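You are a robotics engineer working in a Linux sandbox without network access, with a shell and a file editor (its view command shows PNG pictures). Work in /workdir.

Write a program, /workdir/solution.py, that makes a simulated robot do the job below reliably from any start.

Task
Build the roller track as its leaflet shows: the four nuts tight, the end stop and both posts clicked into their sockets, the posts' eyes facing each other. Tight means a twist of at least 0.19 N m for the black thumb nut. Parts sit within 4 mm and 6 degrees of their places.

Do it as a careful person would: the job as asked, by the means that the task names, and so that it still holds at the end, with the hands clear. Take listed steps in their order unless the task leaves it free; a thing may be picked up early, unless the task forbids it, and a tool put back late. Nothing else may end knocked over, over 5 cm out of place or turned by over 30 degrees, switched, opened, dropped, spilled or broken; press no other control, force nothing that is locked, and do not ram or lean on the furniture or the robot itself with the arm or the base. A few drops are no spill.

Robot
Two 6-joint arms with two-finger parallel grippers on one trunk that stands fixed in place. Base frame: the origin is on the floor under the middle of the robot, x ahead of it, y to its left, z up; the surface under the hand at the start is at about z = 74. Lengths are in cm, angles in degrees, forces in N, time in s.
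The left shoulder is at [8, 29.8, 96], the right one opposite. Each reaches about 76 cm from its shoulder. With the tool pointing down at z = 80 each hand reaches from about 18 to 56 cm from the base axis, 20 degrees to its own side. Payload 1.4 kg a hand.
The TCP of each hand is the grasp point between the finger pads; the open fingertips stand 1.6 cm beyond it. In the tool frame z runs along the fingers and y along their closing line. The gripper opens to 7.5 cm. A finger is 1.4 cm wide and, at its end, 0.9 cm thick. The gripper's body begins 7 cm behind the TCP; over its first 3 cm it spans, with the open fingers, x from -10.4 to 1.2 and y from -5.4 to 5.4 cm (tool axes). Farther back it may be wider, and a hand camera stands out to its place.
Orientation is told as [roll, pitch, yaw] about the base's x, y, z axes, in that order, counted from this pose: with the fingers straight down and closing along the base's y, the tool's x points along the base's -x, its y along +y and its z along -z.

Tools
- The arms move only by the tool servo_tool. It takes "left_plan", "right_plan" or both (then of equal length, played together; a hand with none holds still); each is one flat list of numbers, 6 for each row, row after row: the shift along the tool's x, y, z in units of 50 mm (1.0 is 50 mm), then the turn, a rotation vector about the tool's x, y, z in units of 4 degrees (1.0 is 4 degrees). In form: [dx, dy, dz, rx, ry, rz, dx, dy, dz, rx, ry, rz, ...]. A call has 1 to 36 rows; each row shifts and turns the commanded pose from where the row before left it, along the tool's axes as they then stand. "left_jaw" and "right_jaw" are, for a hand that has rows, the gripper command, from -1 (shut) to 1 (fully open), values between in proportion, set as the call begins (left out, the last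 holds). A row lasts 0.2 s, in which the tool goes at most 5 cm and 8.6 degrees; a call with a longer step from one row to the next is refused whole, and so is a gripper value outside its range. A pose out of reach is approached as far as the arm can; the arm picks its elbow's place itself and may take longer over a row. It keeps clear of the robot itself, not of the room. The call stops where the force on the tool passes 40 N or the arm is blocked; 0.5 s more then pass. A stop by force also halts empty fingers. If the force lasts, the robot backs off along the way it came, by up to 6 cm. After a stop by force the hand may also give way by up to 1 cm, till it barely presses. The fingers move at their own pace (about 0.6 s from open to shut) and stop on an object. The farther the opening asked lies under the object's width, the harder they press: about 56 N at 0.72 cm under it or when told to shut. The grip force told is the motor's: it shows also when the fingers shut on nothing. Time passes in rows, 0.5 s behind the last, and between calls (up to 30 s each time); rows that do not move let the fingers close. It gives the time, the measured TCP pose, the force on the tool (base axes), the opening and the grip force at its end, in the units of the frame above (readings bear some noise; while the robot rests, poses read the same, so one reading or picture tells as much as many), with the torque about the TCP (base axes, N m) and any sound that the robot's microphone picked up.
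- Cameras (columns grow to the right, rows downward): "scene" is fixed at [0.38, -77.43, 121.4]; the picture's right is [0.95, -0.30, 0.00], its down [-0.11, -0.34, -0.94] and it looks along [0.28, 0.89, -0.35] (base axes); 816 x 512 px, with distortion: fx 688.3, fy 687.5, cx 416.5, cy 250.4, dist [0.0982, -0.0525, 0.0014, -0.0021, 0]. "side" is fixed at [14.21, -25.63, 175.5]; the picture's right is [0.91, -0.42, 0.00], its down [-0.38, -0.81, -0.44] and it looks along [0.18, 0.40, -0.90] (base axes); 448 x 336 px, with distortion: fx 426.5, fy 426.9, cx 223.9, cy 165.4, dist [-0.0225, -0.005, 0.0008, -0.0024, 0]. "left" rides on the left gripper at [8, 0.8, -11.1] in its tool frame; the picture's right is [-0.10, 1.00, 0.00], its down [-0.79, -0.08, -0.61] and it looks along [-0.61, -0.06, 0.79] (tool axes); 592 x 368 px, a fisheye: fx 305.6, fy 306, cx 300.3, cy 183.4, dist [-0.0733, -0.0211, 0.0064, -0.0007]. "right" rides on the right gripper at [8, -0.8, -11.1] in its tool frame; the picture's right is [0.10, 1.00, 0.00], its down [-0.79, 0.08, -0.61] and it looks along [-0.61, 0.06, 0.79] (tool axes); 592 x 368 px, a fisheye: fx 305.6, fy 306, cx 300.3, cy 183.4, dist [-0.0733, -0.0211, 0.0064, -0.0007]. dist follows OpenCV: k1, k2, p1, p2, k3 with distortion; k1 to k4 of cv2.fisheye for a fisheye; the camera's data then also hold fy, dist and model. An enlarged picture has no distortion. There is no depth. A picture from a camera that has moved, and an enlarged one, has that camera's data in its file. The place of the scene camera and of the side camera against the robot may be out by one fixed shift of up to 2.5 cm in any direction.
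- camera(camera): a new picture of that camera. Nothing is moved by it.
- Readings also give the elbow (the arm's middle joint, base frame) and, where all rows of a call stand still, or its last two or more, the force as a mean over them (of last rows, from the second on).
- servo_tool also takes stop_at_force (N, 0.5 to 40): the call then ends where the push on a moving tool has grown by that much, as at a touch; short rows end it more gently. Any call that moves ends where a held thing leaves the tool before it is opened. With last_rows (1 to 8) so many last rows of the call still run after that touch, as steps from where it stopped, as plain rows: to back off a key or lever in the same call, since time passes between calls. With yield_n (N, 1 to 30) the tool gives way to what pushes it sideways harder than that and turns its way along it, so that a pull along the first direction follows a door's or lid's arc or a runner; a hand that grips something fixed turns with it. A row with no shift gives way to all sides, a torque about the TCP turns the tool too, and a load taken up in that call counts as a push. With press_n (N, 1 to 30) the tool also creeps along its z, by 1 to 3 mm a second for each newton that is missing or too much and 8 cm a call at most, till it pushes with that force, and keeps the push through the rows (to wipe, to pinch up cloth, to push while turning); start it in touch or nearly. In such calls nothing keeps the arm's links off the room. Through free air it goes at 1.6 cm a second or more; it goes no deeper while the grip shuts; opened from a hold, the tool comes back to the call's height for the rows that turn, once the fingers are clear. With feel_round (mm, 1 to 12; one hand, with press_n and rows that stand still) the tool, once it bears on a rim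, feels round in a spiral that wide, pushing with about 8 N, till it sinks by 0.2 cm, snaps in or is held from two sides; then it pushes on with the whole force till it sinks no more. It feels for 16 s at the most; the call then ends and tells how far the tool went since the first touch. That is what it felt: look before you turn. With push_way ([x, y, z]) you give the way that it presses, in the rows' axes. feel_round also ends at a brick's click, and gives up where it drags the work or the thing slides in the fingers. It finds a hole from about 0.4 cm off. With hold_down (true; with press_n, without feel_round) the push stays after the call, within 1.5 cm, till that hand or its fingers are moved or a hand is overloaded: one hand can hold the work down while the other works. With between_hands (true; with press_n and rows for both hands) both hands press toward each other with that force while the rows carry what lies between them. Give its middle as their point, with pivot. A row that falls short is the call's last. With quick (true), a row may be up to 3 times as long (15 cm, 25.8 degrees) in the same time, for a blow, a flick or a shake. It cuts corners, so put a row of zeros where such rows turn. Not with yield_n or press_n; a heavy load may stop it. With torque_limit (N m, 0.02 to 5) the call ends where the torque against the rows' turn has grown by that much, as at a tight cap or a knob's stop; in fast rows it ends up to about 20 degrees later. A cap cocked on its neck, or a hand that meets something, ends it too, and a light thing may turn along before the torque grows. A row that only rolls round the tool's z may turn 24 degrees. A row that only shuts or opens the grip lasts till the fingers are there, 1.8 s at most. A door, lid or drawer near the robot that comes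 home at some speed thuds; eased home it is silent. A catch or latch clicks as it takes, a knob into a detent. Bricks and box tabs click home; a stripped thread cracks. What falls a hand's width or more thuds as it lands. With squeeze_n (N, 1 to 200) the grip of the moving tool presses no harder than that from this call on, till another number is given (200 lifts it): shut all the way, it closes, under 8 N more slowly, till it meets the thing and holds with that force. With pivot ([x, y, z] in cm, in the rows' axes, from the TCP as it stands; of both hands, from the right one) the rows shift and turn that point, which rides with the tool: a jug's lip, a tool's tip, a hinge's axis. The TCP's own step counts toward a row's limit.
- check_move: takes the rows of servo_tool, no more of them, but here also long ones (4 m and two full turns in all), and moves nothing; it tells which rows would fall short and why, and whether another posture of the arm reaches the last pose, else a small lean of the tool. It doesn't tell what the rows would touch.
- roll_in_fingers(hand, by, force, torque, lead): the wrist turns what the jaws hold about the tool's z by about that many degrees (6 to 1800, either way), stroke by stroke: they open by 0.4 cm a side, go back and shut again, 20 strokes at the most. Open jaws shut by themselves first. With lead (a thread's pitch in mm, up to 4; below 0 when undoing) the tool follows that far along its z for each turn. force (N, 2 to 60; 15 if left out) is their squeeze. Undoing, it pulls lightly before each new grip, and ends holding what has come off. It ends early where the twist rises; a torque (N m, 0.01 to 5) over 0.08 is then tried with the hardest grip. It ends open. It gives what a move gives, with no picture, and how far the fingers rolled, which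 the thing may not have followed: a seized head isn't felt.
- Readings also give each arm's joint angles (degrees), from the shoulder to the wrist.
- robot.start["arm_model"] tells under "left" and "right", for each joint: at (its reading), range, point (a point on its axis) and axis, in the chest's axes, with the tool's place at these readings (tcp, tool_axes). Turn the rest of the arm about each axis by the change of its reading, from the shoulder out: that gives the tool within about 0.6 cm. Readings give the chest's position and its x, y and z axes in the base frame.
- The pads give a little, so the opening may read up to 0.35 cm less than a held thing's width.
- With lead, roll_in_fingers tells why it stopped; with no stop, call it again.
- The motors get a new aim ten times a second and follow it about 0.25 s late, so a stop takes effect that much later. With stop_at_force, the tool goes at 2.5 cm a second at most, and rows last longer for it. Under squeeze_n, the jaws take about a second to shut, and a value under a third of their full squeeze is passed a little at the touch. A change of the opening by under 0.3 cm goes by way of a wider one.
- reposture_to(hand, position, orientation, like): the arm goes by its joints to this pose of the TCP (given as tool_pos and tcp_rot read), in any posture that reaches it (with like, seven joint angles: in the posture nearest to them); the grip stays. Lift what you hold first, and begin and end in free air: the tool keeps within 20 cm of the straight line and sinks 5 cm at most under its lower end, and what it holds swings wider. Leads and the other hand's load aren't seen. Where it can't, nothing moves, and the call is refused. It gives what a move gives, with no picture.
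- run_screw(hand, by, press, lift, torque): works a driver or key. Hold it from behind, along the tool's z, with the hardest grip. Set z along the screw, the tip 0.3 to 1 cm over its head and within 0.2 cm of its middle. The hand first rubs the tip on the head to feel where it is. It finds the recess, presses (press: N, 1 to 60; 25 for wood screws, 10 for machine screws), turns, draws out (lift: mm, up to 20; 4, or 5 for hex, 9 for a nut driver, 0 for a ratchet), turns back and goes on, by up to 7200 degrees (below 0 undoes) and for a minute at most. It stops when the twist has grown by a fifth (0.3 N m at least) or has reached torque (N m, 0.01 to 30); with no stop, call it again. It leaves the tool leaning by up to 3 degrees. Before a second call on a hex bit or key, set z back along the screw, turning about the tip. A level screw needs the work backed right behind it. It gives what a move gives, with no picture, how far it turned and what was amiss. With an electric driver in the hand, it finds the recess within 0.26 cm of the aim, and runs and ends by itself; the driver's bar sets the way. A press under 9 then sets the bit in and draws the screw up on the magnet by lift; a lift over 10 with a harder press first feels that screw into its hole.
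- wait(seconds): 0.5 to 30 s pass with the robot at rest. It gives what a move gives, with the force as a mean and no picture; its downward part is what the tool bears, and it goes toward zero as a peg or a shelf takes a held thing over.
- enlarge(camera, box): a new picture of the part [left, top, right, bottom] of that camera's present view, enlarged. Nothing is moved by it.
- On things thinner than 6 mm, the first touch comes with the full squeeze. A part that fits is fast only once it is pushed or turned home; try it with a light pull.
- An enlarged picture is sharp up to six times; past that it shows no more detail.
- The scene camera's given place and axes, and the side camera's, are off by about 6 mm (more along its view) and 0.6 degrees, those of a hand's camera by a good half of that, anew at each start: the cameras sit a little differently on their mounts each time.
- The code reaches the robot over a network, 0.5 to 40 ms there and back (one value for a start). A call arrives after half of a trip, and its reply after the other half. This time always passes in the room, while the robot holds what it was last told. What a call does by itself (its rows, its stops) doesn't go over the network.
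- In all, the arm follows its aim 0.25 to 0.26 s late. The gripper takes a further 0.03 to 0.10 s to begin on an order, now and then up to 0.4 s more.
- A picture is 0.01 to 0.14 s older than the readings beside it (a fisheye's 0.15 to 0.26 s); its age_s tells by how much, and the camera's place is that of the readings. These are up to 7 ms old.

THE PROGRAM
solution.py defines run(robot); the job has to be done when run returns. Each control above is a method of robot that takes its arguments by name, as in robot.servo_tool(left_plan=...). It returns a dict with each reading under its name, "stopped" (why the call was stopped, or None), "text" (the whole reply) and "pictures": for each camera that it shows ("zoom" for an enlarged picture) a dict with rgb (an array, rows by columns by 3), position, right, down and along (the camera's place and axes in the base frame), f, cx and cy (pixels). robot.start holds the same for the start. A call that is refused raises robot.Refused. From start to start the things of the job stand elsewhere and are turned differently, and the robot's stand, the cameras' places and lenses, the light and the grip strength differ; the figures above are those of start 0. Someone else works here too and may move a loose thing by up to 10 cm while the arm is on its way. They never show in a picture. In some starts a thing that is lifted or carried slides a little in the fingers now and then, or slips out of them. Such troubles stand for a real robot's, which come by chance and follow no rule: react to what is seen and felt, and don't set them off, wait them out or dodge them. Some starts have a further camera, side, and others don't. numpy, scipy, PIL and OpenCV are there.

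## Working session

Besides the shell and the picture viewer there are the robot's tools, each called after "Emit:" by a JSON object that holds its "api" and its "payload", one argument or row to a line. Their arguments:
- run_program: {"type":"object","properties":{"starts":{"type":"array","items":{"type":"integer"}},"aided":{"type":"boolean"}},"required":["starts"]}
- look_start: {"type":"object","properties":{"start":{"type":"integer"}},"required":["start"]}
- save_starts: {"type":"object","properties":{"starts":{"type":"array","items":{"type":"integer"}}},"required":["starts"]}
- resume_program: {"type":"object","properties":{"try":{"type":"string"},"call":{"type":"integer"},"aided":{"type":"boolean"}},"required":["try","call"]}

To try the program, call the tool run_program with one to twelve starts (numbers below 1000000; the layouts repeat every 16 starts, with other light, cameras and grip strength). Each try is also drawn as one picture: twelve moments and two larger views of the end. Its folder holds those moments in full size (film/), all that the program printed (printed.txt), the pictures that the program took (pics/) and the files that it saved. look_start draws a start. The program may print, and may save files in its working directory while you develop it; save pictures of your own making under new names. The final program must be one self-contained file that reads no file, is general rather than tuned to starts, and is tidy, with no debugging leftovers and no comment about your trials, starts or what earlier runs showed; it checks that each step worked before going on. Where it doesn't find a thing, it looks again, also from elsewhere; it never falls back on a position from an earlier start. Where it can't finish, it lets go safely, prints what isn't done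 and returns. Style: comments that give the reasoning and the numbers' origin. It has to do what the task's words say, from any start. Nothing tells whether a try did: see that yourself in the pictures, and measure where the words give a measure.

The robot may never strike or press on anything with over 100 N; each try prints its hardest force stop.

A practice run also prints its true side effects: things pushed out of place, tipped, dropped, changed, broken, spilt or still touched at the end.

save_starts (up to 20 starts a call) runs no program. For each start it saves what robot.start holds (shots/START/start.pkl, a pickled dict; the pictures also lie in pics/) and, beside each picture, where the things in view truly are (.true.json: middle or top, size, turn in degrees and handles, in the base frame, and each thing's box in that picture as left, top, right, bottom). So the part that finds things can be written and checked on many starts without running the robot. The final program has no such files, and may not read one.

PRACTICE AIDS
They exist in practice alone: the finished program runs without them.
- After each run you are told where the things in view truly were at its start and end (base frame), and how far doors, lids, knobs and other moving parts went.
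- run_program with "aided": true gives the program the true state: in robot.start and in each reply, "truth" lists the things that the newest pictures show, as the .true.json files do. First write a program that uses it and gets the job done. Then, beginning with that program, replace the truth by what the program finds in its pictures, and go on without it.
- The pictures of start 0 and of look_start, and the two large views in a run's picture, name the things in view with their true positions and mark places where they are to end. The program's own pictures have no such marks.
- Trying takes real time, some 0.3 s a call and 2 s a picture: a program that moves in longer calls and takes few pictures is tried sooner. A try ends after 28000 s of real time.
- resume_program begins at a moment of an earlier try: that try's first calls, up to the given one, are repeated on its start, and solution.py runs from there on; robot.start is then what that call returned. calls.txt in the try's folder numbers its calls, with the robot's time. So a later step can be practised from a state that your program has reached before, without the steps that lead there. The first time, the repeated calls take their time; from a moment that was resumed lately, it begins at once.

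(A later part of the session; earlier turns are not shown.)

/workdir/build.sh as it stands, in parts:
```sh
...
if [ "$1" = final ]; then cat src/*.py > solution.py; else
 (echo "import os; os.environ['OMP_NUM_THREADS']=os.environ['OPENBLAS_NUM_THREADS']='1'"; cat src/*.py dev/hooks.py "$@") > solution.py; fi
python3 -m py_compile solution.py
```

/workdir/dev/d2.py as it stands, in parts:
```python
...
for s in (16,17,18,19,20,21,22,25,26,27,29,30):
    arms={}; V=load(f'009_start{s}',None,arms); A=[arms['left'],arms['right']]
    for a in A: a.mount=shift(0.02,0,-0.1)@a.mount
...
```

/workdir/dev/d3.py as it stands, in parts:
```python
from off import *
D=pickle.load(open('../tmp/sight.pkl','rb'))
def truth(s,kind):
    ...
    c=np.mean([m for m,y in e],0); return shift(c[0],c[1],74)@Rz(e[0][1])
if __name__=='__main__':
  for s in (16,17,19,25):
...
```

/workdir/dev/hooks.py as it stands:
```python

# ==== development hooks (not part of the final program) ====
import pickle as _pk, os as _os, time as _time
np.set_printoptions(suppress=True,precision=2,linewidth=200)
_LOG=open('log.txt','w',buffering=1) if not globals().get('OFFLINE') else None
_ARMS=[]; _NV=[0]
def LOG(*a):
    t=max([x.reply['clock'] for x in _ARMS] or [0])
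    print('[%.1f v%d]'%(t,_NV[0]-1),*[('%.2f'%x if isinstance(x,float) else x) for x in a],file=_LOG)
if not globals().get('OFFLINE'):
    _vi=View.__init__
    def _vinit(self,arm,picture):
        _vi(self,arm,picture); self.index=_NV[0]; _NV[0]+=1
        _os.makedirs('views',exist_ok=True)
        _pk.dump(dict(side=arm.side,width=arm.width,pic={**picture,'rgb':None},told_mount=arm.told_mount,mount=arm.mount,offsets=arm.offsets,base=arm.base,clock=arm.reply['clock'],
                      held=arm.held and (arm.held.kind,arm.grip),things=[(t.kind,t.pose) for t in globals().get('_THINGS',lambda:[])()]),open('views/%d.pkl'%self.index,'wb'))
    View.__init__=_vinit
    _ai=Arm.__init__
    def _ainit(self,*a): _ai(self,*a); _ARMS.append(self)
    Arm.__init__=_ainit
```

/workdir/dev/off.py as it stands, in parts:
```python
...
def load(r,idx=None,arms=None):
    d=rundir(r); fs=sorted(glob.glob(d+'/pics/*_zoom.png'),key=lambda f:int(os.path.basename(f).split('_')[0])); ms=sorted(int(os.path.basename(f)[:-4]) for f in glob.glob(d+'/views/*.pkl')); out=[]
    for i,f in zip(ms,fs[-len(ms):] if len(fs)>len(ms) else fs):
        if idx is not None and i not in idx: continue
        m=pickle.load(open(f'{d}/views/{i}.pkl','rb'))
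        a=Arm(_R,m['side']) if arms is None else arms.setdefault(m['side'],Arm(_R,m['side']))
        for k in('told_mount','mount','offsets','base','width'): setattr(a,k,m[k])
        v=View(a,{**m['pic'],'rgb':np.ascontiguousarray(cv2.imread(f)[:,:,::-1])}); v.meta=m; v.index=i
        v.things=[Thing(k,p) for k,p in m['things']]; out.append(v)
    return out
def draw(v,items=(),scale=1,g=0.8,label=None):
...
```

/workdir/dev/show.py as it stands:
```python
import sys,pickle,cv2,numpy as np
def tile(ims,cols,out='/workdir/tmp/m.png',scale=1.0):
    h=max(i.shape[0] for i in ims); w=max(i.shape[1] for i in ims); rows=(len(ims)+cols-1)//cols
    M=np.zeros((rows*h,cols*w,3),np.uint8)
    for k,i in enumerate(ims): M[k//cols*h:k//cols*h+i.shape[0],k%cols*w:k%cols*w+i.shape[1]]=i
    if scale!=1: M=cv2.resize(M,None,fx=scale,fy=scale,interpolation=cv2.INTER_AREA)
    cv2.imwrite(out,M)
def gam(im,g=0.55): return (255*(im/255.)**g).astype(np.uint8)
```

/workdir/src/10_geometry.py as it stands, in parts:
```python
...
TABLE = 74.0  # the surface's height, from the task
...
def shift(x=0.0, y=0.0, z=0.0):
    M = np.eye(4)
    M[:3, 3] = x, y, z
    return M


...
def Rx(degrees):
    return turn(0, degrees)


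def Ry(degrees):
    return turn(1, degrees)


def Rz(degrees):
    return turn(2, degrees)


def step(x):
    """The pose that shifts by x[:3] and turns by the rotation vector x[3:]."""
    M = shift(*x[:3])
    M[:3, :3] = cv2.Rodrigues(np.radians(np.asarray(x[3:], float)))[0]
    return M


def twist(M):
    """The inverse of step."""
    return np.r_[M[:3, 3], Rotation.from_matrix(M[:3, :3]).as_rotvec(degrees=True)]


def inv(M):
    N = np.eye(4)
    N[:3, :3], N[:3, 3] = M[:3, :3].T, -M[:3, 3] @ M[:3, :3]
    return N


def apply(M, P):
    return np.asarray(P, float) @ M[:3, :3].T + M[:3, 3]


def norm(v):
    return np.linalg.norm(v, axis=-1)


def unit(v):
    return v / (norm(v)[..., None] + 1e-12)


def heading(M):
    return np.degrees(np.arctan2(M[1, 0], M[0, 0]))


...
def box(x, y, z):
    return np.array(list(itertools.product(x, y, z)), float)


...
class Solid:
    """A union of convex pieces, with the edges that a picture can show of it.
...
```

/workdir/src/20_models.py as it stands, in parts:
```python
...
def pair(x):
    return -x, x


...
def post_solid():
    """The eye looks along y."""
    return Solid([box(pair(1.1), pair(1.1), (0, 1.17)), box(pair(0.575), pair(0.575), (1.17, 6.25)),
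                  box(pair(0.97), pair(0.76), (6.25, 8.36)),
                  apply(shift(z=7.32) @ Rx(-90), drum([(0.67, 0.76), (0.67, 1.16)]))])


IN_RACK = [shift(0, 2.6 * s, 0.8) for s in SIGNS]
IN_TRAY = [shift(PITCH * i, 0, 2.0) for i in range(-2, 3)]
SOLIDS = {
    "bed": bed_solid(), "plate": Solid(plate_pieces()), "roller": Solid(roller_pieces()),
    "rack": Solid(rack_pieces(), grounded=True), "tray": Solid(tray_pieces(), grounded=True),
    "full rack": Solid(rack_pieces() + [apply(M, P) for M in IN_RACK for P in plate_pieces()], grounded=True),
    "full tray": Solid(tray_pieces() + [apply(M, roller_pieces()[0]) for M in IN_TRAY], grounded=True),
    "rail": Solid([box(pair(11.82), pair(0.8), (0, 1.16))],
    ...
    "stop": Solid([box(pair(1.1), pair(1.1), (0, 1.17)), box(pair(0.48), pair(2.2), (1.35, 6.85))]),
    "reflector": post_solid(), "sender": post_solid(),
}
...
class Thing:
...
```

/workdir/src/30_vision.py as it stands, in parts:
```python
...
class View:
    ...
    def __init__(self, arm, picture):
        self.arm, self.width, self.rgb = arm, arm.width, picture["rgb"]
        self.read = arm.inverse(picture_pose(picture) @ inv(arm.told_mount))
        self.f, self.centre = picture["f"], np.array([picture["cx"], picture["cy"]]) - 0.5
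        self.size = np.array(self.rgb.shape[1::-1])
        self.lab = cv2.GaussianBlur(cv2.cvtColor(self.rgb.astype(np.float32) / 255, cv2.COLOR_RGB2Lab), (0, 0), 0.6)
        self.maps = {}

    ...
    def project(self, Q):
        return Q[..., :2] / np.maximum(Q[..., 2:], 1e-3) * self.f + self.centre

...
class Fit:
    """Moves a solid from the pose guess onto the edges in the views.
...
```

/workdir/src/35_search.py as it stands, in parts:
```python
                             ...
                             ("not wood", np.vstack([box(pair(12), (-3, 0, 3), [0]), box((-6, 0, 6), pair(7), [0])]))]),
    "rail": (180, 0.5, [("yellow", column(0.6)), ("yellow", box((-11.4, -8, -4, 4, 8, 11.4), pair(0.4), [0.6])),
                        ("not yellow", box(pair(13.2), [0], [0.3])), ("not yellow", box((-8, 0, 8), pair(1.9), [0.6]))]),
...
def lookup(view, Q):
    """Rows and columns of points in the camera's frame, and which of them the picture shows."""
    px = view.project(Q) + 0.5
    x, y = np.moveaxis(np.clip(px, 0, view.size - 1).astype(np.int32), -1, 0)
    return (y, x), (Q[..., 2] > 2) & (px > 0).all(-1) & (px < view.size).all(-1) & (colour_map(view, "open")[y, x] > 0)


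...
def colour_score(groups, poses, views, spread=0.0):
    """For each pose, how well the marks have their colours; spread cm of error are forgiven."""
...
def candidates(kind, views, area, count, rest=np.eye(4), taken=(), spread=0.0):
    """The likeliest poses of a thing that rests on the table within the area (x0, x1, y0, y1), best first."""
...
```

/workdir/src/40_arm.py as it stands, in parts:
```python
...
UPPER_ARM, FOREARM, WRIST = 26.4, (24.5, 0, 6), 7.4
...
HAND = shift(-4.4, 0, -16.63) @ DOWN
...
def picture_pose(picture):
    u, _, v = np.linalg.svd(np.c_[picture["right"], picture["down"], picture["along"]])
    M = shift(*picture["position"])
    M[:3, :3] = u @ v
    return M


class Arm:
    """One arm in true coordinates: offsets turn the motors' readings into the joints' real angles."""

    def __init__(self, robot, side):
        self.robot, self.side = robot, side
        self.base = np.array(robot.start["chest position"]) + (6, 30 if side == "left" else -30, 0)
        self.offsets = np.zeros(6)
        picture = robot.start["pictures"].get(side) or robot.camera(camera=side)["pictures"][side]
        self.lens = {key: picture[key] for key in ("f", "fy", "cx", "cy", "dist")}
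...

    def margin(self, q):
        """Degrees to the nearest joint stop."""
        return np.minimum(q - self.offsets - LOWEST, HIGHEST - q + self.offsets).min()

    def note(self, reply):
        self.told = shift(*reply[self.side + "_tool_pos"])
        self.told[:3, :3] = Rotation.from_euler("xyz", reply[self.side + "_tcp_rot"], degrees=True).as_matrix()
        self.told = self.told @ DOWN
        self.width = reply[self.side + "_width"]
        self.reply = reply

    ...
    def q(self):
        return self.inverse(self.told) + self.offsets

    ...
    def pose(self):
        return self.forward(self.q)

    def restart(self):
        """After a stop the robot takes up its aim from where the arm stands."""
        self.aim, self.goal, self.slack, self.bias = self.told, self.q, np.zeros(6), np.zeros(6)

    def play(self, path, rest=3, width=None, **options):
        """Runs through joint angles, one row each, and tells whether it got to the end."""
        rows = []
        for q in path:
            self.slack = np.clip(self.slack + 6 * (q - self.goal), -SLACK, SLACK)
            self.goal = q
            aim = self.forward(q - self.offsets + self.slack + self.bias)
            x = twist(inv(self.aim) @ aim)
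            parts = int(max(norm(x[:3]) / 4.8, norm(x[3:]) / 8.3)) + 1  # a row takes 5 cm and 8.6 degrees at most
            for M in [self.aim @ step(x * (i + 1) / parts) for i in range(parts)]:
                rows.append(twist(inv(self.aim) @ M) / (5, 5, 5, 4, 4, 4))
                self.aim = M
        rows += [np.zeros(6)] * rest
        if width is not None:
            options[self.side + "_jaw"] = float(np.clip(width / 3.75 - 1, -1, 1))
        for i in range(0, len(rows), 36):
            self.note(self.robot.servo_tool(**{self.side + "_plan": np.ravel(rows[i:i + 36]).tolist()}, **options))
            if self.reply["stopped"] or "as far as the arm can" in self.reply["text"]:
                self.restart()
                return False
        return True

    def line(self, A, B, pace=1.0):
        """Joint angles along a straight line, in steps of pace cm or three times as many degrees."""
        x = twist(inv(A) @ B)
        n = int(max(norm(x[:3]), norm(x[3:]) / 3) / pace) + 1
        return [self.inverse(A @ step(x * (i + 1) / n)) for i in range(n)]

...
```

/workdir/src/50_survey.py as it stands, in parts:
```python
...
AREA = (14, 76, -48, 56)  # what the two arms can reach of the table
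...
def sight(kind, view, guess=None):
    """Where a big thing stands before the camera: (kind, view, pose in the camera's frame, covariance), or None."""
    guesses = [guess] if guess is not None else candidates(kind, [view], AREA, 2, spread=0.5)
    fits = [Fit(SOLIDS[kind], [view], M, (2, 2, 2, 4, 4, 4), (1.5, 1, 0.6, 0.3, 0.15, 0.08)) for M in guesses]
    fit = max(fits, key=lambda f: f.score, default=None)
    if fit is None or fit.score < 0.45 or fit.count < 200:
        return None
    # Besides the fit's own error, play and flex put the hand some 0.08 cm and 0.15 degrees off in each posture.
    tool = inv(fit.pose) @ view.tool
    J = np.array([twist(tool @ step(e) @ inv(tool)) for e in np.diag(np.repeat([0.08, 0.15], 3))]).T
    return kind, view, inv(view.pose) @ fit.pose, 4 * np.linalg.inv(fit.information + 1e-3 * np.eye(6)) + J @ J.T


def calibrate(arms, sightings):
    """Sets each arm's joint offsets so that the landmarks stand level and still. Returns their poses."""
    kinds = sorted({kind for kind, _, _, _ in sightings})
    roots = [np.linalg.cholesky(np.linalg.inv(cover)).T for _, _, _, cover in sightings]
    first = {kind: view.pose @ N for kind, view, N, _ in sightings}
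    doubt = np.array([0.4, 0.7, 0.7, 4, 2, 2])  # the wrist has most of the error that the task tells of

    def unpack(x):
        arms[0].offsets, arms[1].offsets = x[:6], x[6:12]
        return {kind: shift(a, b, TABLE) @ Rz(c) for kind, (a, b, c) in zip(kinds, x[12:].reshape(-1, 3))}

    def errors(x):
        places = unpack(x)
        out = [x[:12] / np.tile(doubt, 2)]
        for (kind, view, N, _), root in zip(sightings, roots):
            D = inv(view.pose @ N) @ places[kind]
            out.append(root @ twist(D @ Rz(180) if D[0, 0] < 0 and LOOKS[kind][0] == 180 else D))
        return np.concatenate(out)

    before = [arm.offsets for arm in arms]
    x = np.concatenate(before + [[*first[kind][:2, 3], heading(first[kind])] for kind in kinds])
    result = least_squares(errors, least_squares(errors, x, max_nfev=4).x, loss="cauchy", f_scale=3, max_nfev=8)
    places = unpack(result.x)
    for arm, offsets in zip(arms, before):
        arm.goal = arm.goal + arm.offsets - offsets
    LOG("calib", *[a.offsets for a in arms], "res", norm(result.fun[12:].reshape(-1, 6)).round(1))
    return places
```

```bash
cd /workdir; python3 - <<'E'
import re
p='src/40_arm.py'; s=open(p).read()
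old=s[s.index('class Arm:'):s.index('    def margin(self, q):')]
new='''def chain(q):
    """The tool's pose from the foot of the arm."""
    return (Rz(q[0]) @ shift(2) @ Ry(q[1]) @ shift(z=UPPER_ARM) @ Ry(q[2]) @ shift(*FOREARM)
            @ Ry(q[3]) @ shift(z=-WRIST) @ Rx(q[4]) @ Rz(q[5]) @ HAND)


def joints(M):
    """The inverse of chain, elbow up. Beyond reach the elbow comes out past its stop."""
    E = M @ inv(HAND)
    p = E[:3, 3]
    swing = np.degrees(np.arctan2(p[1], p[0]))
    R = Rz(-swing) @ E
    pitch = np.arctan2(R[0, 2], R[2, 2])
    roll, spin = np.arcsin(np.clip(-R[1, 2], -1, 1)), np.arctan2(R[1, 0], R[1, 1])
    out, up = np.hypot(p[0], p[1]) - 2 + WRIST * np.sin(pitch), p[2] + WRIST * np.cos(pitch)
    a, b = UPPER_ARM, norm(FOREARM)
    cosine = (out ** 2 + up ** 2 - a * a - b * b) / (2 * a * b)
    bend = np.arccos(max(cosine, -1)) if cosine < 1 else 1 - cosine
    shoulder = np.arctan2(out, up) - np.arctan2(b * np.sin(bend), a + b * np.cos(bend))
    elbow = bend - np.arctan2(FOREARM[0], FOREARM[2])
    return np.r_[swing, np.degrees([shoulder, elbow, pitch - shoulder - elbow, roll, spin])]


class Arm:
    """One arm in true coordinates: offsets turn the motors' readings into the joints' real angles.

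    told is the tool's pose as it is read, counted from the told place of the arm's foot; base is the foot's true place.
    """

    def __init__(self, robot, side):
        self.robot, self.side = robot, side
        self.told_base = np.array(robot.start["chest position"]) + (6, 30 if side == "left" else -30, 0)
        self.base, self.offsets = self.told_base, np.zeros(6)
        picture = robot.start["pictures"].get(side) or robot.camera(camera=side)["pictures"][side]
        self.lens = {key: picture[key] for key in ("f", "fy", "cx", "cy", "dist")}
        self.frame = picture["rgb"].shape[1::-1]
        self.note(robot.start)
        self.restart()
        self.first = self.q
        self.told_mount = inv(shift(*self.told_base) @ self.told) @ picture_pose(picture)
        self.mount = self.told_mount
        self.held = None
        self.grip = None  # the held thing's pose in the tool frame

    def correct(self, errors):
        """Takes six joint offsets and a small shift. In its first posture the tool's place is read about right."""
        self.goal = self.goal + errors[:6] - self.offsets
        self.errors, self.offsets = errors, errors[:6]
        self.base = self.told_base + (chain(self.first) - chain(self.first + self.offsets))[:3, 3] + errors[6:]

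    def forward(self, q):
        return shift(*self.base) @ chain(q)

    def inverse(self, M):
        return joints(shift(*-self.base) @ M)

'''
s=s.replace(old,new)
s=s.replace('self.told = shift(*reply[self.side + "_tool_pos"])','self.told = shift(*(reply[self.side + "_tool_pos"] - self.told_base))')
s=s.replace('return self.inverse(self.told) + self.offsets','return joints(self.told) + self.offsets')
s=s.replace('aim = self.forward(q - self.offsets + self.slack + self.bias)','aim = chain(q - self.offsets + self.slack + self.bias)')
s=s.replace('self.base, self.offsets = self.told_base, np.zeros(6)','self.base, self.offsets, self.errors = self.told_base, np.zeros(6), np.zeros(9)')
open(p,'w').write(s)
p='src/30_vision.py'; s=open(p).read()
s=s.replace('self.read = arm.inverse(picture_pose(picture) @ inv(arm.told_mount))','self.read = joints(shift(*-arm.told_base) @ picture_pose(picture) @ inv(arm.told_mount))')
open(p,'w').write(s)
p='src/50_survey.py'; s=open(p).read()
old=s[s.index('    doubt = np.array([0.4, 0.7'):]
new='''    doubt = np.array([0.3, 0.6, 0.9, 4, 1.5, 3.5, 0.15, 0.15, 0.2])  # the wrist has most of the error that the task tells of

    def unpack(x):
        arms[0].correct(x[:9].copy())
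        arms[1].correct(x[9:18].copy())
        return {kind: shift(a, b, TABLE) @ Rz(c) for kind, (a, b, c) in zip(kinds, x[18:].reshape(-1, 3))}

    def errors(x):
        places = unpack(x)
        out = [x[:18] / np.tile(doubt, 2)]
        for (kind, view, N, _), root in zip(sightings, roots):
            D = inv(view.pose @ N) @ places[kind]
            out.append(root @ twist(D @ Rz(180) if D[0, 0] < 0 and LOOKS[kind][0] == 180 else D))
        return np.concatenate(out)

    x = np.concatenate([arm.errors for arm in arms] + [[*first[kind][:2, 3], heading(first[kind])] for kind in kinds])
    result = least_squares(errors, least_squares(errors, x, max_nfev=4).x, loss="cauchy", f_scale=3, max_nfev=8)
    places = unpack(result.x)
    LOG("calib", *[a.errors for a in arms], "res", norm(result.fun[18:].reshape(-1, 6)).round(1))
    return places


'''
s=s.replace(old,new).replace('fit.score < 0.45','fit.score < 0.58')
open(p,'w').write(s)
p='dev/off.py'; s=open(p).read()
s=s.replace("        for k in('told_mount','mount','offsets','base','width'): setattr(a,k,m[k])","        for k in('told_mount','mount','offsets','base','width'): setattr(a,k,m[k])\n        a.told_base=m.get('told_base',m['base']); a.first=m.get('first',a.first); a.errors=m.get('errors',a.errors)")
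open(p,'w').write(s)
p='dev/hooks.py'; s=open(p).read()
s=s.replace("base=arm.base,","base=arm.base,told_base=arm.told_base,first=arm.first,errors=arm.errors,")
open(p,'w').write(s)
E
cd dev; cat > d5.py <<'E'
from off import *
D=pickle.load(open('../tmp/sight.pkl','rb'))
NAMES={'rail':'guide rail','nut':'black thumb nut','sender':'light sender','reflector':'reflector post','stop':'stop'}
def setup(s):
    arms={}; V=load(f'009_start{s}',None,arms); A=[arms['left'],arms['right']]
    for a in A: a.mount=shift(0.02,0,-0.1)@a.mount
    V={v.index:v for v in V if v.index not in(1,2,9,10)}; S=[]
    for d in D[s]:
        tool=inv(d['N'])@inv(d['mount'])
        J=np.array([twist(tool@step(e)@inv(tool)) for e in np.diag(np.repeat([0.08,0.15],3))]).T
        S.append((d['kind'],V[d['i']],d['N'],4*np.linalg.inv(d['info']+1e-3*np.eye(6))+J@J.T))
    return A,V,calibrate(A,S)
if __name__=='__main__':
  for s in map(int,sys.argv[1:]):
    A,V,P=setup(s); print(s,P['bed'][:2,3],round(heading(P['bed']),1),[(m,y) for n,m,y in TRUTH[s%16] if 'bed' in n])
    things=[Thing(k,M) for k,M in P.items()]; views=[v for v in V.values() if v.arm.side=='left']
    for kind,n in (('rail',2),('stop',1),('sender',1),('nut',4),('reflector',1)):
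        t=time.time(); o=''; tr=[m for nm,m,y in TRUTH[s%16] if nm==NAMES[kind]]; res=[]
        for g in candidates(kind,views,AREA,n+2,taken=things):
            f=Fit(SOLIDS[kind],views,g,(.6,.6,.05,.2,.2,15),others=things); c=colour_score(LOOKS[kind][2],f.pose[None],views)[0]
            e=min([norm(f.pose[:2,3]-m[:2]) for m in tr] or [0]); res.append((f.score*c,f))
            o+=' | %s(%.0f,%.0f) e%.1f s%d c%d n%d'%('+' if e<1 else 'x',*f.pose[:2,3],e,100*f.score,100*c,f.count)
        things+=[Thing(kind,f.pose) for c,f in sorted(res,key=lambda r:-r[0])[:n] if c>.2]
        print('  ',kind,'%.1fs'%(time.time()-t),o, [m[:2] for m in tr if m[1]<-12])
E
python3 d5.py 16 17 19 25
```

```text
calib [-0.   -0.27 -1.67  7.05  0.9  -3.81 -0.    0.    0.07] [-0. -0.  0.  0. -0.  0.  0.  0. -0.] res [1.3 1.7 2.3 2.8 2.  1.1 1.7 2.2 4.2 2.1 2.1]
16 [31.29 27.35] -95.2 [((31.3, 27.6, 77.9), -95.0)]
   rail 4.8s  | +(58,5) e0.6 s46 c89 n446 | +(50,-6) e0.5 s49 c65 n332 | x(58,8) e2.2 s45 c47 n480 | x(57,3) e2.9 s41 c33 n439 []
   stop 1.1s  | +(46,-8) e0.0 s47 c82 n134 | +(67,-7) e0.0 s37 c34 n54 | +(47,-11) e0.0 s27 c65 n99 []
   sender 0.8s  | +(45,6) e0.2 s41 c94 n245 | x(46,5) e1.5 s23 c84 n248 | x(44,7) e1.4 s25 c75 n245 []
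   nut 1.5s  | +(40,9) e0.3 s48 c96 n152 | +(40,-11) e0.7 s76 c85 n31 | +(42,-17) e0.8 s77 c84 n30 | +(22,-6) e0.5 s27 c67 n18 | x(66,10) e26.3 s43 c41 n67 | x(64,2) e25.3 s33 c41 n71 [(42.1, -16.2)]
   reflector 3.4s  | x(66,6) e24.6 s39 c94 n198 | x(64,6) e23.1 s40 c85 n203 | x(65,34) e42.7 s29 c89 n235 []
calib [ 0.   -0.28 -0.86 -0.17 -0.46  4.81  0.    0.   -0.06] [ 0. -0. -0.  0. -0. -0. -0. -0.  0.] res [1.4 1.5 1.4 1.5 0.5 2.7 1.3 1.4 1.4 2.3 2. ]
17 [44.02 29.36] -93.3 [((43.9, 29.2, 77.9), -93.0)]
   rail 4.3s  | +(62,-5) e0.3 s82 c86 n335 | +(67,-10) e0.2 s80 c68 n275 | x(62,-7) e2.2 s69 c29 n318 | x(62,-1) e3.9 s45 c48 n349 []
   stop 1.0s  | +(48,-19) e0.0 s77 c85 n64 | +(50,-22) e0.0 s47 c82 n47 | +(51,-25) e0.0 s36 c70 n27 []
   sender 0.7s  | +(49,-5) e0.2 s61 c85 n181 | x(50,-6) e1.9 s23 c72 n180 | x(48,-3) e1.4 s29 c64 n170 []
   nut 1.4s  | +(41,11) e0.2 s67 c95 n146 | +(48,-11) e0.1 s68 c91 n70 | +(58,2) e0.3 s67 c90 n85 | +(56,-16) e0.2 s68 c88 n56 | x(75,2) e17.8 s43 c54 n63 | x(55,-15) e1.2 s32 c59 n58 [(55.5, -16.2)]
   reflector 3.6s  | +(69,33) e0.1 s48 c91 n296 | x(73,27) e7.3 s25 c91 n184 | x(75,27) e8.9 s26 c90 n131 []
calib [-0.   -0.47 -2.01  7.06  0.63  1.86  0.   -0.   -0.01] [ 0.  0.  0.  0.  0. -0.  0.  0.  0.] res [1.5 1.1 1.6 2.7 3.1 1.9 1.1 1.1 2.7 3.3]
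19 [34.35 36.43] 91.3 [((34.3, 36.5, 77.9), 91.0)]
   rail 4.4s  | +(55,7) e0.3 s62 c84 n460 | +(51,-11) e0.7 s84 c73 n255 | x(54,-11) e3.1 s71 c44 n244 | x(57,3) e4.1 s41 c23 n382 []
   stop 0.9s  | +(32,-8) e0.0 s74 c82 n65 | +(34,-10) e0.0 s26 c81 n69 | +(34,-12) e0.0 s17 c62 n34 []
   sender 0.9s  | +(32,19) e0.2 s69 c94 n238 | x(33,17) e2.1 s24 c66 n214 | x(67,24) e34.8 s31 c29 n154 []
   nut 1.6s  | +(59,21) e0.3 s56 c79 n95 | +(22,22) e0.2 s61 c74 n183 | +(20,5) e0.4 s76 c45 n67 | x(68,21) e9.3 s33 c55 n79 | x(66,13) e11.3 s35 c34 n67 | x(66,7) e16.8 s37 c56 n68 []
   reflector 3.8s  | x(66,15) e22.6 s38 c88 n191 | +(44,20) e0.2 s52 c84 n472 | x(68,15) e24.7 s34 c94 n192 []
calib [-0.01 -0.4  -0.91 -1.28 -0.09 -0.33  0.01 -0.04 -0.19] [ 0.03  0.16  0.06  1.78 -0.13  1.02 -0.01  0.04 -0.05] res [2.1 2.4 2.4 1.1 0.8 1.9 1.1 1.2 3.  1.3 2.6 1.8 0.5]
25 [37.87 10.56] -95.6 [((37.8, 10.5, 77.9), -96.0)]
   rail 4.6s  | +(58,-13) e0.4 s73 c83 n335 | +(62,-16) e0.4 s75 c86 n228 | x(58,-17) e3.8 s49 c17 n238 | x(62,-20) e3.9 s70 c24 n206 [(57.8, -12.7), (61.9, -16.5)]
   stop 1.0s  | +(46,-18) e0.0 s77 c85 n62 | +(45,-16) e0.0 s21 c54 n68 | +(44,-19) e0.0 s33 c48 n69 []
   sender 0.9s  | +(45,-23) e0.4 s64 c86 n31 | x(46,-24) e2.2 s51 c81 n21 | x(44,-21) e2.0 s30 c73 n51 [(44.2, -22.5)]
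   nut 1.6s  | +(51,-4) e0.3 s41 c82 n149 | +(55,4) e0.3 s47 c66 n137 | x(68,-17) e17.4 s33 c65 n26 | +(27,-8) e0.2 s58 c41 n77 | x(57,-30) e1.6 s44 c56 n22 | x(68,-9) e18.6 s34 c31 n40 [(57.7, -31.7)]
   reflector 3.6s  | x(74,-42) e28.6 s35 c85 n51 | x(71,-16) e26.0 s33 c90 n105 | x(71,13) e46.9 s29 c93 n181 [(48.7, -28.4)]
```

```bash
cd /workdir/dev; cat > d6.py <<'E'
from d5 import *
A,V,P=setup(int(sys.argv[1]))
tile([draw(V[i],[],1.0) for i in map(int,sys.argv[2:])],2)
print(V[0].size,V[0].f)
E
python3 d6.py 16 0 3 4 5
```

```text
calib [-0.   -0.27 -1.67  7.05  0.9  -3.81 -0.    0.    0.07] [-0. -0.  0.  0. -0.  0.  0.  0. -0.] res [1.3 1.7 2.3 2.8 2.  1.1 1.7 2.2 4.2 2.1 2.1]
[592 592] 345.8
```

View /workdir/tmp/m.png

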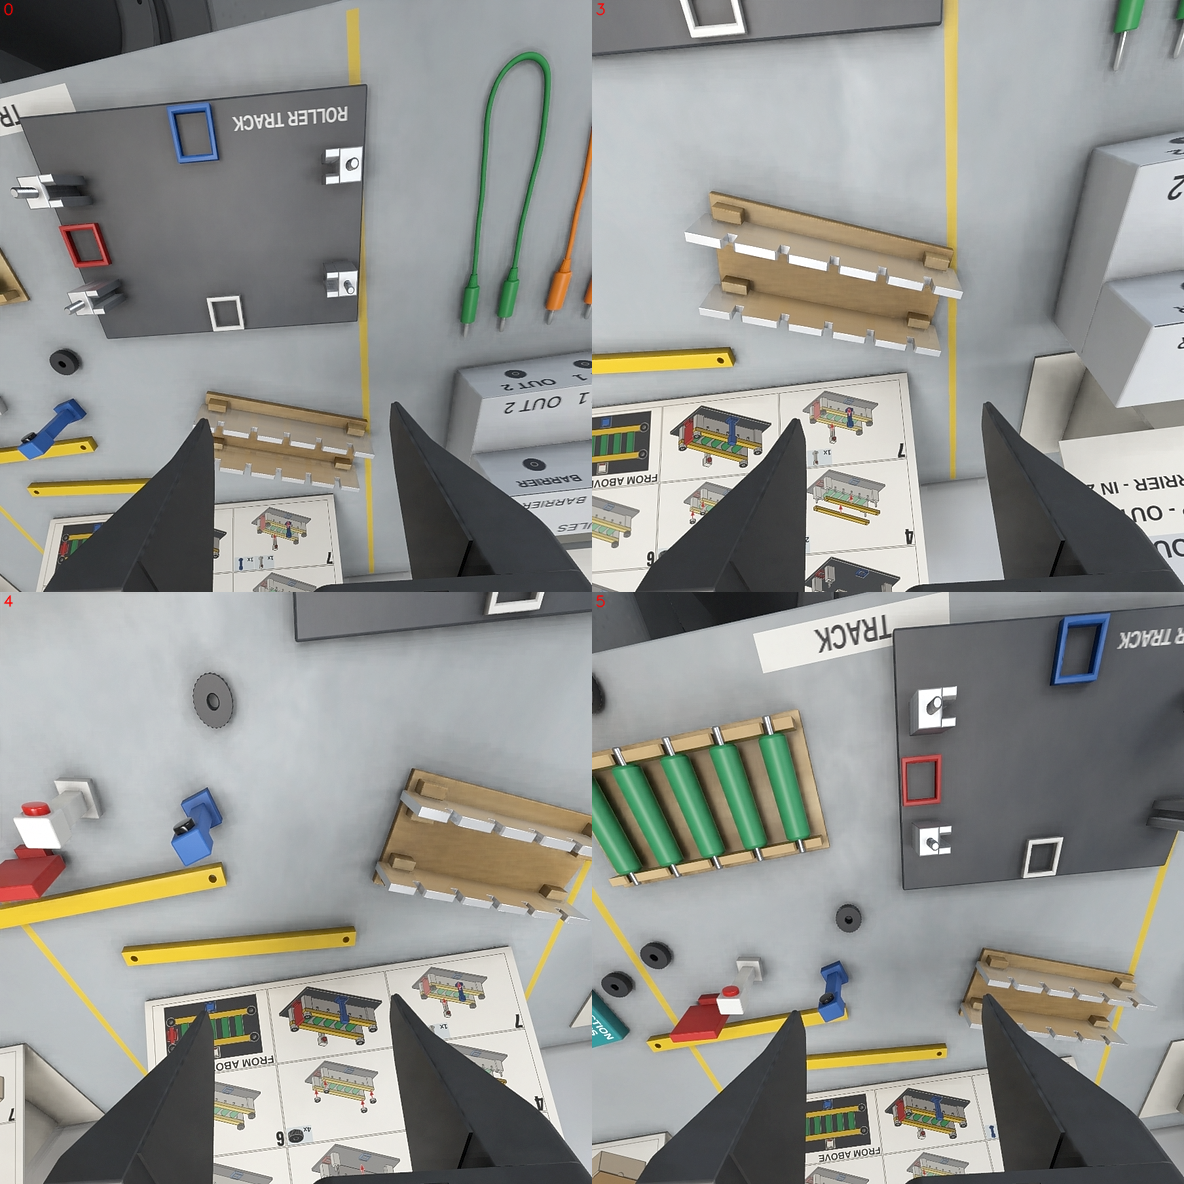

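```bash
cd /workdir/dev; cat > d7.py <<'E'
from d5 import *
A,V,P=setup(16)
def tri(obs):
    Aa=np.zeros((3,3)); b=np.zeros(3)
    for i,(x,y) in obs:
        v=V[i]; d=unit(v.pose[:3,:3]@np.r_[(np.array([x,y])-v.centre)/v.f,1]); Q=np.eye(3)-np.outer(d,d); Aa+=Q; b+=Q@v.pose[:3,3]
    return np.linalg.solve(Aa,b)
print('leaflet low right',tri([(4,(147,408)),(0,(50,519))]))
print('leaflet low left',tri([(4,(510,355)),(0,(333,494)),(3,(313,373))]))
print('7 label',tri([(4,(494,426)),(3,(307,454)),(0,(326,546))]))
print('4 label',tri([(4,(539,536)),(3,(317,539))]))
print('box corner',tri([(0,(455,369)),(3,(503,148))]))
print('box corner2',tri([(0,(477,449)),(3,(516,287))]),tri([(0,(528,464)),(3,(590,320))]))
E
python3 d7.py; cd ..; ls shots | head -30; python3 - <<'E'
import cv2,numpy as np
ims=[cv2.imread(f'/workdir/shots/{s}/pics/000_scene.png')[60:440,130:730] for s in (1,9,10,13)]
cv2.imwrite('/workdir/tmp/m.png',np.vstack([np.hstack(ims[:2]),np.hstack(ims[2:])]))
E
```

```text
calib [-0.   -0.27 -1.67  7.05  0.9  -3.81 -0.    0.    0.07] [-0. -0.  0.  0. -0.  0.  0.  0. -0.] res [1.3 1.7 2.3 2.8 2.  1.1 1.7 2.2 4.2 2.1 2.1]
leaflet low right [61.71 -6.83 74.93]
leaflet low left [63.86 34.55 74.69]
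7 label [70.71 32.63 79.04]
4 label [73.25 32.37 90.96]
box corner [48.   50.26 73.02]
box corner2 [56.97 52.46 76.69] [60.72 59.52 76.98]
0
1
10
11
12
13
14
15
2
3
4
5
6
7
8
9
```

View /workdir/tmp/m.png

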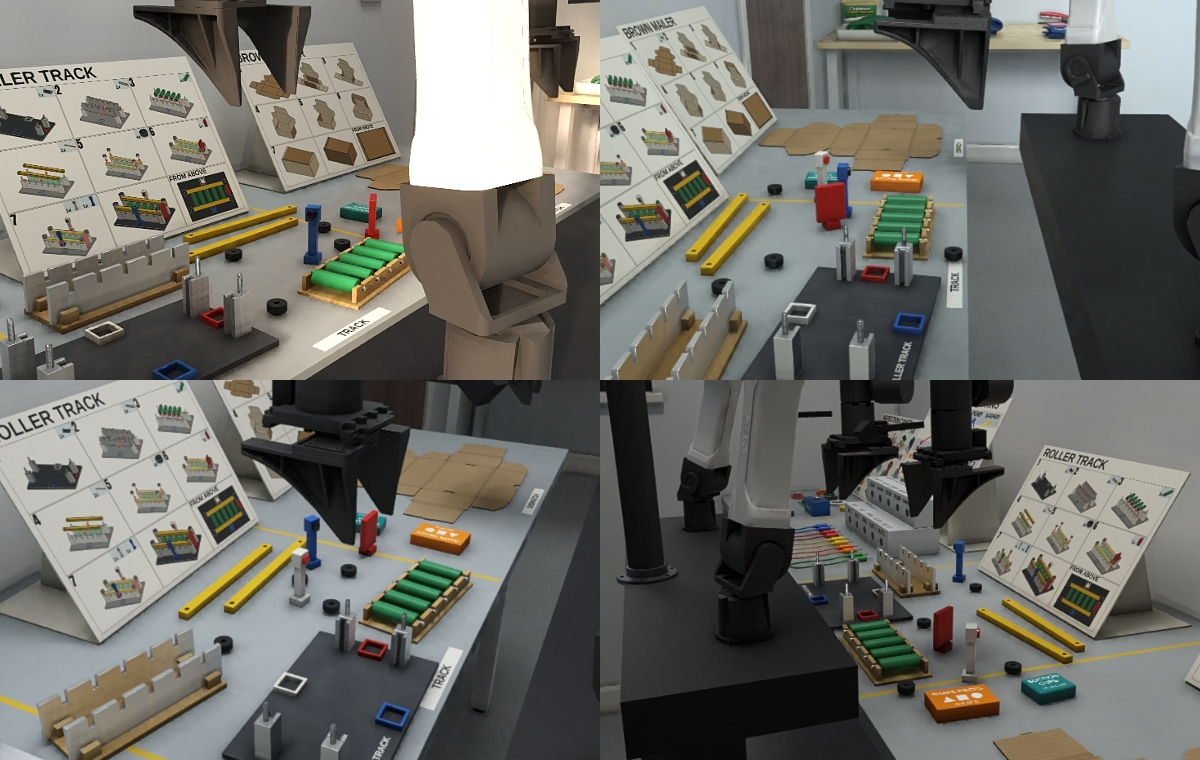

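```bash
cd /workdir/dev; cat > d8.py <<'E'
from d5 import *
def vouch(kind,views,g,others):
    fits=[]
    for v in views:
        if lookup(v,apply(inv(v.pose)@g,SOLIDS[kind].bounds))[1].mean()>.4:
            f=Fit(SOLIDS[kind],[v],g,(.4,.4,.05,.2,.2,15),(.6,.3,.12),others=others); f.colour=colour_score(LOOKS[kind][2],f.pose[None],[v])[0]; fits.append(f)
    return fits
for s in map(int,sys.argv[1:]):
    A,V,P=setup(s)
    things=[Thing(k,M) for k,M in P.items()]; views=[v for v in V.values() if v.arm.side=='left']
    for kind,n,m in (('rail',2,3),('stop',1,2),('sender',1,2),('nut',4,7),('reflector',1,10)):
        t=time.time(); o=''; tr=[m for nm,m,y in TRUTH[s%16] if nm==NAMES[kind]]; res=[]
        for j,g in enumerate(candidates(kind,views,AREA,m,taken=things,spread=.15)):
            F=vouch(kind,views,g,things)
            if not F: continue
            sc=sum(f.score*f.colour*f.count for f in F)/(sum(f.count for f in F)+10); f=max(F,key=lambda f:f.score*f.count)
            e=min([norm(f.pose[:2,3]-m[:2]) for m in tr] or [0]); res.append((sc,f,'%s%d:%d/%d'%('+' if e<1.2 else 'x',j,100*sc,len(F))))
        res.sort(key=lambda r:-r[0])
        things+=[Thing(kind,f.pose) for c,f,_ in res[:n] if c>.4]
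        print('  ',kind[:4],'%.0fs'%(time.time()-t),' '.join(r[2] for r in res[:n+2]), [m[:2] for m in tr if m[1]<-14] or '',end=';')
    print()
E
python3 d8.py 16 17 18 19 20 21 | grep -v calib > ../tmp/a.txt & python3 d8.py 22 25 26 27 29 30 | grep -v calib > ../tmp/b.txt; wait; cat ../tmp/a.txt ../tmp/b.txt
```

```text
   rail 4s +0:59/4 +1:34/3 x2:12/4 ;   stop 1s +0:44/2 ;   send 1s +0:43/3 +1:25/3 ;   nut 1s +0:56/4 +1:49/1 +2:48/1 x5:19/3 x4:11/1 x6:1/1 [(42.1, -16.2)];   refl 3s x0:35/3 x1:32/3 x7:31/2 ;
   rail 4s +0:43/4 +1:38/4 x2:15/5 ;   stop 1s +0:57/1 +1:33/1 ;   send 1s +0:65/2 x1:24/2 ;   nut 1s +0:56/4 +2:55/2 +3:53/2 +1:51/4 x5:19/2 x6:14/2 [(55.5, -16.2)];   refl 4s +0:41/4 x5:31/2 x3:28/4 ;
   rail 4s +0:59/4 +1:53/4 x2:18/4 ;   stop 1s +0:48/2 +1:12/2 ;   send 1s +0:61/4 x1:19/5 ;   nut 1s +0:51/4 +1:48/1 +2:43/6 +3:33/4 x6:16/4 x4:14/4 ;   refl 3s x0:34/3 x1:33/3 +2:32/4 ;
   rail 4s +1:53/2 +0:46/5 x2:20/2 ;   stop 1s +0:53/1 +1:21/1 ;   send 1s +0:58/3 x1:16/3 ;   nut 1s +1:44/4 +0:35/4 x5:15/3 x3:14/3 x2:14/4 x4:12/3 ;   refl 3s +1:46/5 x0:34/3 x6:34/2 ;
   rail 4s +0:54/5 +1:52/5 x2:10/5 ;   stop 1s +0:53/3 +1:9/3 ;   send 1s +0:59/2 x1:20/2 ;   nut 1s +0:50/5 +1:43/1 +2:41/4 +3:36/1 x4:10/3 x6:8/2 [(45.4, -14.8)];   refl 4s x1:32/3 x0:25/4 x2:24/4 [(35.8, -14.8)];
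   rail 3s +1:50/5 +0:49/5 x2:12/5 ;   stop 1s +0:66/5 +1:17/5 ;   send 0s +0:68/2 x1:27/2 ;   nut 1s +1:55/4 +0:53/3 x2:14/2 x3:13/4 x4:13/4 x5:12/3 [(50.5, -14.1)];   refl 3s +0:42/2 x2:32/3 x8:31/3 ;
   rail 4s +0:44/3 x1:30/3 x2:2/3 ;   stop 1s +0:49/1 +1:16/1 ;   send 1s +0:42/1 x1:26/1 ;   nut 1s +0:51/4 +1:51/2 +2:20/1 x4:13/3 x5:11/3 x6:11/3 [(40.7, -25.6), (50.4, -24.8)];   refl 4s x8:29/3 x2:28/3 x3:28/3 [(42.2, -18.9)];
   rail 4s +1:51/3 +0:44/4 x2:14/4 [(61.9, -16.5)];   stop 1s +0:57/1 +1:10/1 ;   send 0s +0:39/1 x1:29/1 [(44.2, -22.5)];   nut 1s +0:38/5 +1:36/5 x5:16/1 x3:14/1 x2:13/4 x4:11/2 [(57.7, -31.7)];   refl 3s x0:31/2 x9:26/2 x2:26/2 [(48.7, -28.4)];
   rail 4s +0:45/5 +1:36/4 x2:12/3 ;   stop 1s +0:55/1 +1:28/1 ;   send 0s +0:57/2 +1:36/2 ;   nut 1s +2:59/2 +1:56/6 +0:55/3 +3:28/4 x6:14/3 x5:12/4 ;   refl 3s +0:53/4 x7:29/3 x8:29/3 ;
   rail 4s +0:39/4 +1:37/3 x2:15/3 [(63.7, -16.7)];   stop 1s +0:56/2 +1:13/3 ;   send 0s x0:6/3 x1:5/3 [(39.3, -30.2)];   nut 1s +0:46/3 +1:46/3 x3:17/2 x5:13/4 x4:13/3 x6:10/3 [(30.2, -29.2), (43.1, -24.3)];   refl 3s +2:44/3 x1:28/3 x5:27/3 ;
   rail 4s +1:53/3 +0:42/4 x2:27/4 [(52.2, -17.0)];   stop 1s +0:45/1 +1:20/2 ;   send 1s +0:61/5 x1:14/5 ;   nut 1s +0:56/4 +1:50/4 x6:19/2 x2:15/3 x4:8/1 +3:7/1 [(27.2, -29.7), (44.2, -28.9)];   refl 4s x5:28/4 x2:25/3 x9:24/2 [(37.3, -29.0)];
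   rail 3s +1:49/4 +0:40/5 x2:14/5 ;   stop 1s +0:54/3 +1:11/3 ;   send 1s +0:35/4 x1:18/4 ;   nut 1s +0:56/6 +2:55/2 +3:50/1 +1:46/4 x6:13/3 x5:12/3 ;   refl 3s +0:42/2 x2:35/3 x3:33/3 ;
```

```bash
cd /workdir/dev; cat > d9.py <<'E'
from d5 import *
A,V,P=setup(16)
def board(al,w=42,h=30,lines=()):
    return al
M=shift(62.6,13.85,74.5)@Rz(-3)
ims=[]
for i in (0,3,4,5):
  for al in (50,):
    v=V[i]; u,w=np.meshgrid(np.arange(23,-23,-.08),np.arange(24,-2,-.08))
    X=apply(inv(v.pose)@M@Ry(-al),np.stack([w,u,0*u],-1)); px=v.project(X).astype(np.float32)
    im=cv2.remap(v.rgb[:,:,::-1],px,None,cv2.INTER_LINEAR)
    for k in range(0,24,5): cv2.line(im,(0,int((24-k)/.08)),(575,int((24-k)/.08)),(0,0,255),1)
    for k in (-21,-7,7,21): cv2.line(im,(int((23-k)/.08),0),(int((23-k)/.08),325),(0,0,255),1)
    ims.append(im)
tile(ims,2)
E
python3 d9.py
```

```text
calib [-0.   -0.27 -1.67  7.05  0.9  -3.81 -0.    0.    0.07] [-0. -0.  0.  0. -0.  0.  0.  0. -0.] res [1.3 1.7 2.3 2.8 2.  1.1 1.7 2.2 4.2 2.1 2.1]
```

View /workdir/tmp/m.png

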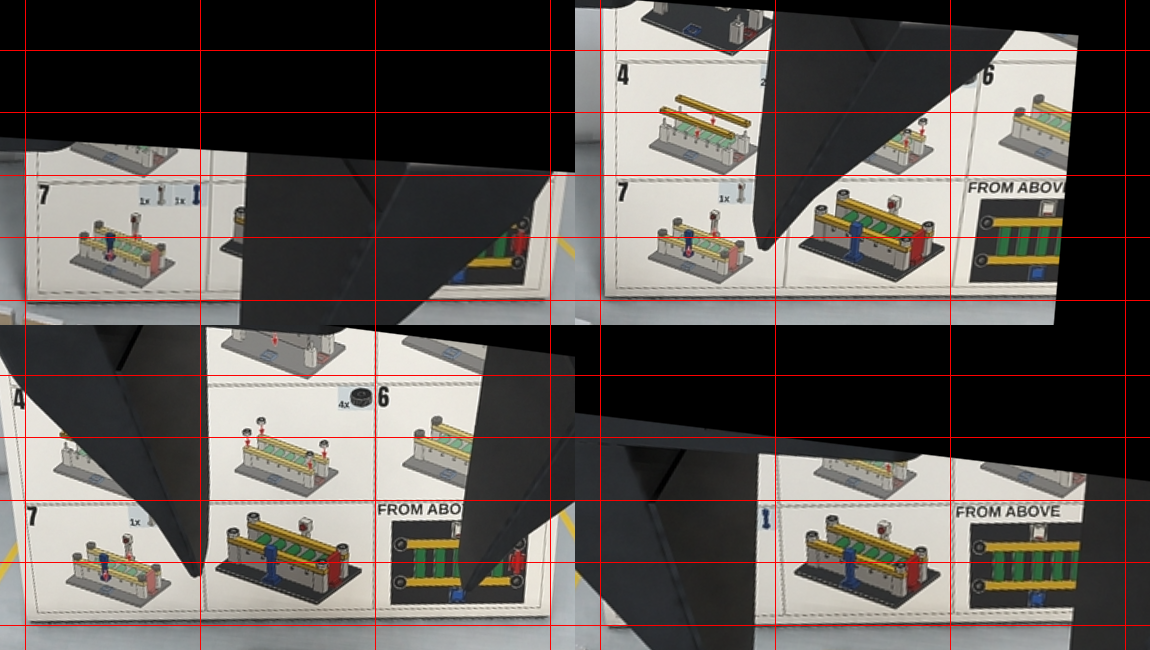

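```bash
cd /workdir; python3 - <<'E'
p='src/20_models.py'; s=open(p).read()
s=s.replace('''IN_RACK = [''','''def on_leaflet(up, along, out=(0,)):
    """Points on the leaning leaflet. Its frame lies under the last panel, the one with the track from above."""
    return apply(shift(-2.9, 0, 0.4) @ Ry(-54), box(up, along, out))


def leaflet_solid():
    rims = [on_leaflet(up, along)[[0, 1, 3, 2]] for up, along in
            (((0.9, 28.5), (-6.4, 33.8)), ((0.9, 28.5), (7.0, 20.4)), ((9.9, 19.2), (-6.4, 33.8)), ((1.8, 8.3), pair(5.3)))]
    return Solid([on_leaflet((0, 32), (-7.3, 34.7), (-0.3, 0))], rims)


IN_RACK = [''')
s=s.replace('''    "reflector": post_solid(), "sender": post_solid(),''','''    "reflector": post_solid(), "sender": post_solid(), "leaflet": leaflet_solid(),''')
open(p,'w').write(s)
p='src/35_search.py'; s=open(p).read()
s=s.replace('''    "rail": (180''','''    "leaflet": (80, 0.7, [("green", on_leaflet([5], (-0.5, 0, 0.5))), ("yellow", on_leaflet((3.4, 6.5), (-3, 0, 3))),
                          ("not dark", on_leaflet((1.2, 10.5, 20), (8, 19, 22, 33)))]),
    "rail": (180''')
open(p,'w').write(s)
E
cd dev; cat > d10.py <<'E'
from d5 import *
ims=[]
for s in map(int,sys.argv[1:]):
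    A,V,P=setup(s); views=[v for v in V.values() if v.arm.side=='left']; things=[Thing(k,M) for k,M in P.items()]; t=time.time()
    F=[Fit(SOLIDS['leaflet'],views,g,(1,1,.3,.3,2,3),(1.5,1,.5,.25),others=things) for g in candidates('leaflet',views,(45,90,-30,30),2,rest=Rz(-40),spread=.4,taken=things)]
    f=max(F,key=lambda f:f.score); L=inv(f.pose)
    Q=apply(L,[m for n,m,y in TRUTH[s%16]])
    print(s,[round(f.score,2) for f in F],f.pose[:3,3],twist(f.pose)[3:],'parts x',Q[:,0].min().round(),Q[:,0].max().round(1),'y',Q[:,1].min().round(),Q[:,1].max().round(),'%.1fs'%(time.time()-t))
    ims.append(draw(V[4],[Thing('leaflet',f.pose)],1)[300:])
tile(ims[:4],2)
E
python3 d10.py 16 17 18 19 20 21 22 25 26 27 29 30 | grep -v calib
```

```text
16 [np.float64(0.63), np.float64(0.63)] [65.58 -0.31 74.14] [ 0.04 -8.97 -2.04] parts x -43.0 -8.3 y -17.0 30.0 1.8s
17 [np.float64(0.6), np.float64(0.26)] [74.62 -8.53 74.18] [ 0.48 -5.94  0.92] parts x -35.0 -4.7 y -7.0 41.0 1.9s
18 [np.float64(0.56), np.float64(0.56)] [65.76  4.37 74.18] [ 0.61 -6.1   1.53] parts x -35.0 -7.4 y -11.0 41.0 1.8s
19 [np.float64(0.58), np.float64(0.58)] [66.53  8.61 74.3 ] [-0.07 -5.84 -0.77] parts x -46.0 -8.2 y -21.0 29.0 1.8s
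20 [np.float64(0.57), np.float64(0.58)] [73.71 -0.41 74.04] [-0.5  -0.77 -5.54] parts x -43.0 -6.6 y -18.0 29.0 1.8s
21 [np.float64(0.6), np.float64(0.59)] [75.17 -0.06 74.3 ] [ 0.23 -6.93 -0.57] parts x -43.0 -7.2 y -14.0 34.0 1.6s
22 [np.float64(0.59), np.float64(0.59)] [66.77 -3.54 74.14] [ 0.76 -8.69  2.54] parts x -39.0 -8.7 y -21.0 23.0 1.7s
25 [np.float64(0.57), np.float64(0.46)] [ 68.19 -21.18  74.23] [-0.02 -5.64 -4.48] parts x -42.0 -6.6 y -11.0 40.0 1.8s
26 [np.float64(0.67), np.float64(0.45)] [ 71.23 -12.8   74.24] [ 0.37 -7.41  0.4 ] parts x -37.0 -9.1 y -1.0 43.0 1.8s
27 [np.float64(0.58), np.float64(0.55)] [ 70.34 -16.53  74.14] [ 0.25 -6.11 -1.95] parts x -39.0 -6.5 y -15.0 31.0 1.6s
29 [np.float64(0.61), np.float64(0.38)] [ 65.77 -15.33  74.08] [ 0.22 -6.93  0.56] parts x -38.0 -7.8 y -14.0 33.0 1.6s
30 [np.float64(0.56), np.float64(0.56)] [74.17  0.22 74.13] [ 0.72 -6.08 -1.55] parts x -35.0 -7.8 y -15.0 36.0 1.8s
```

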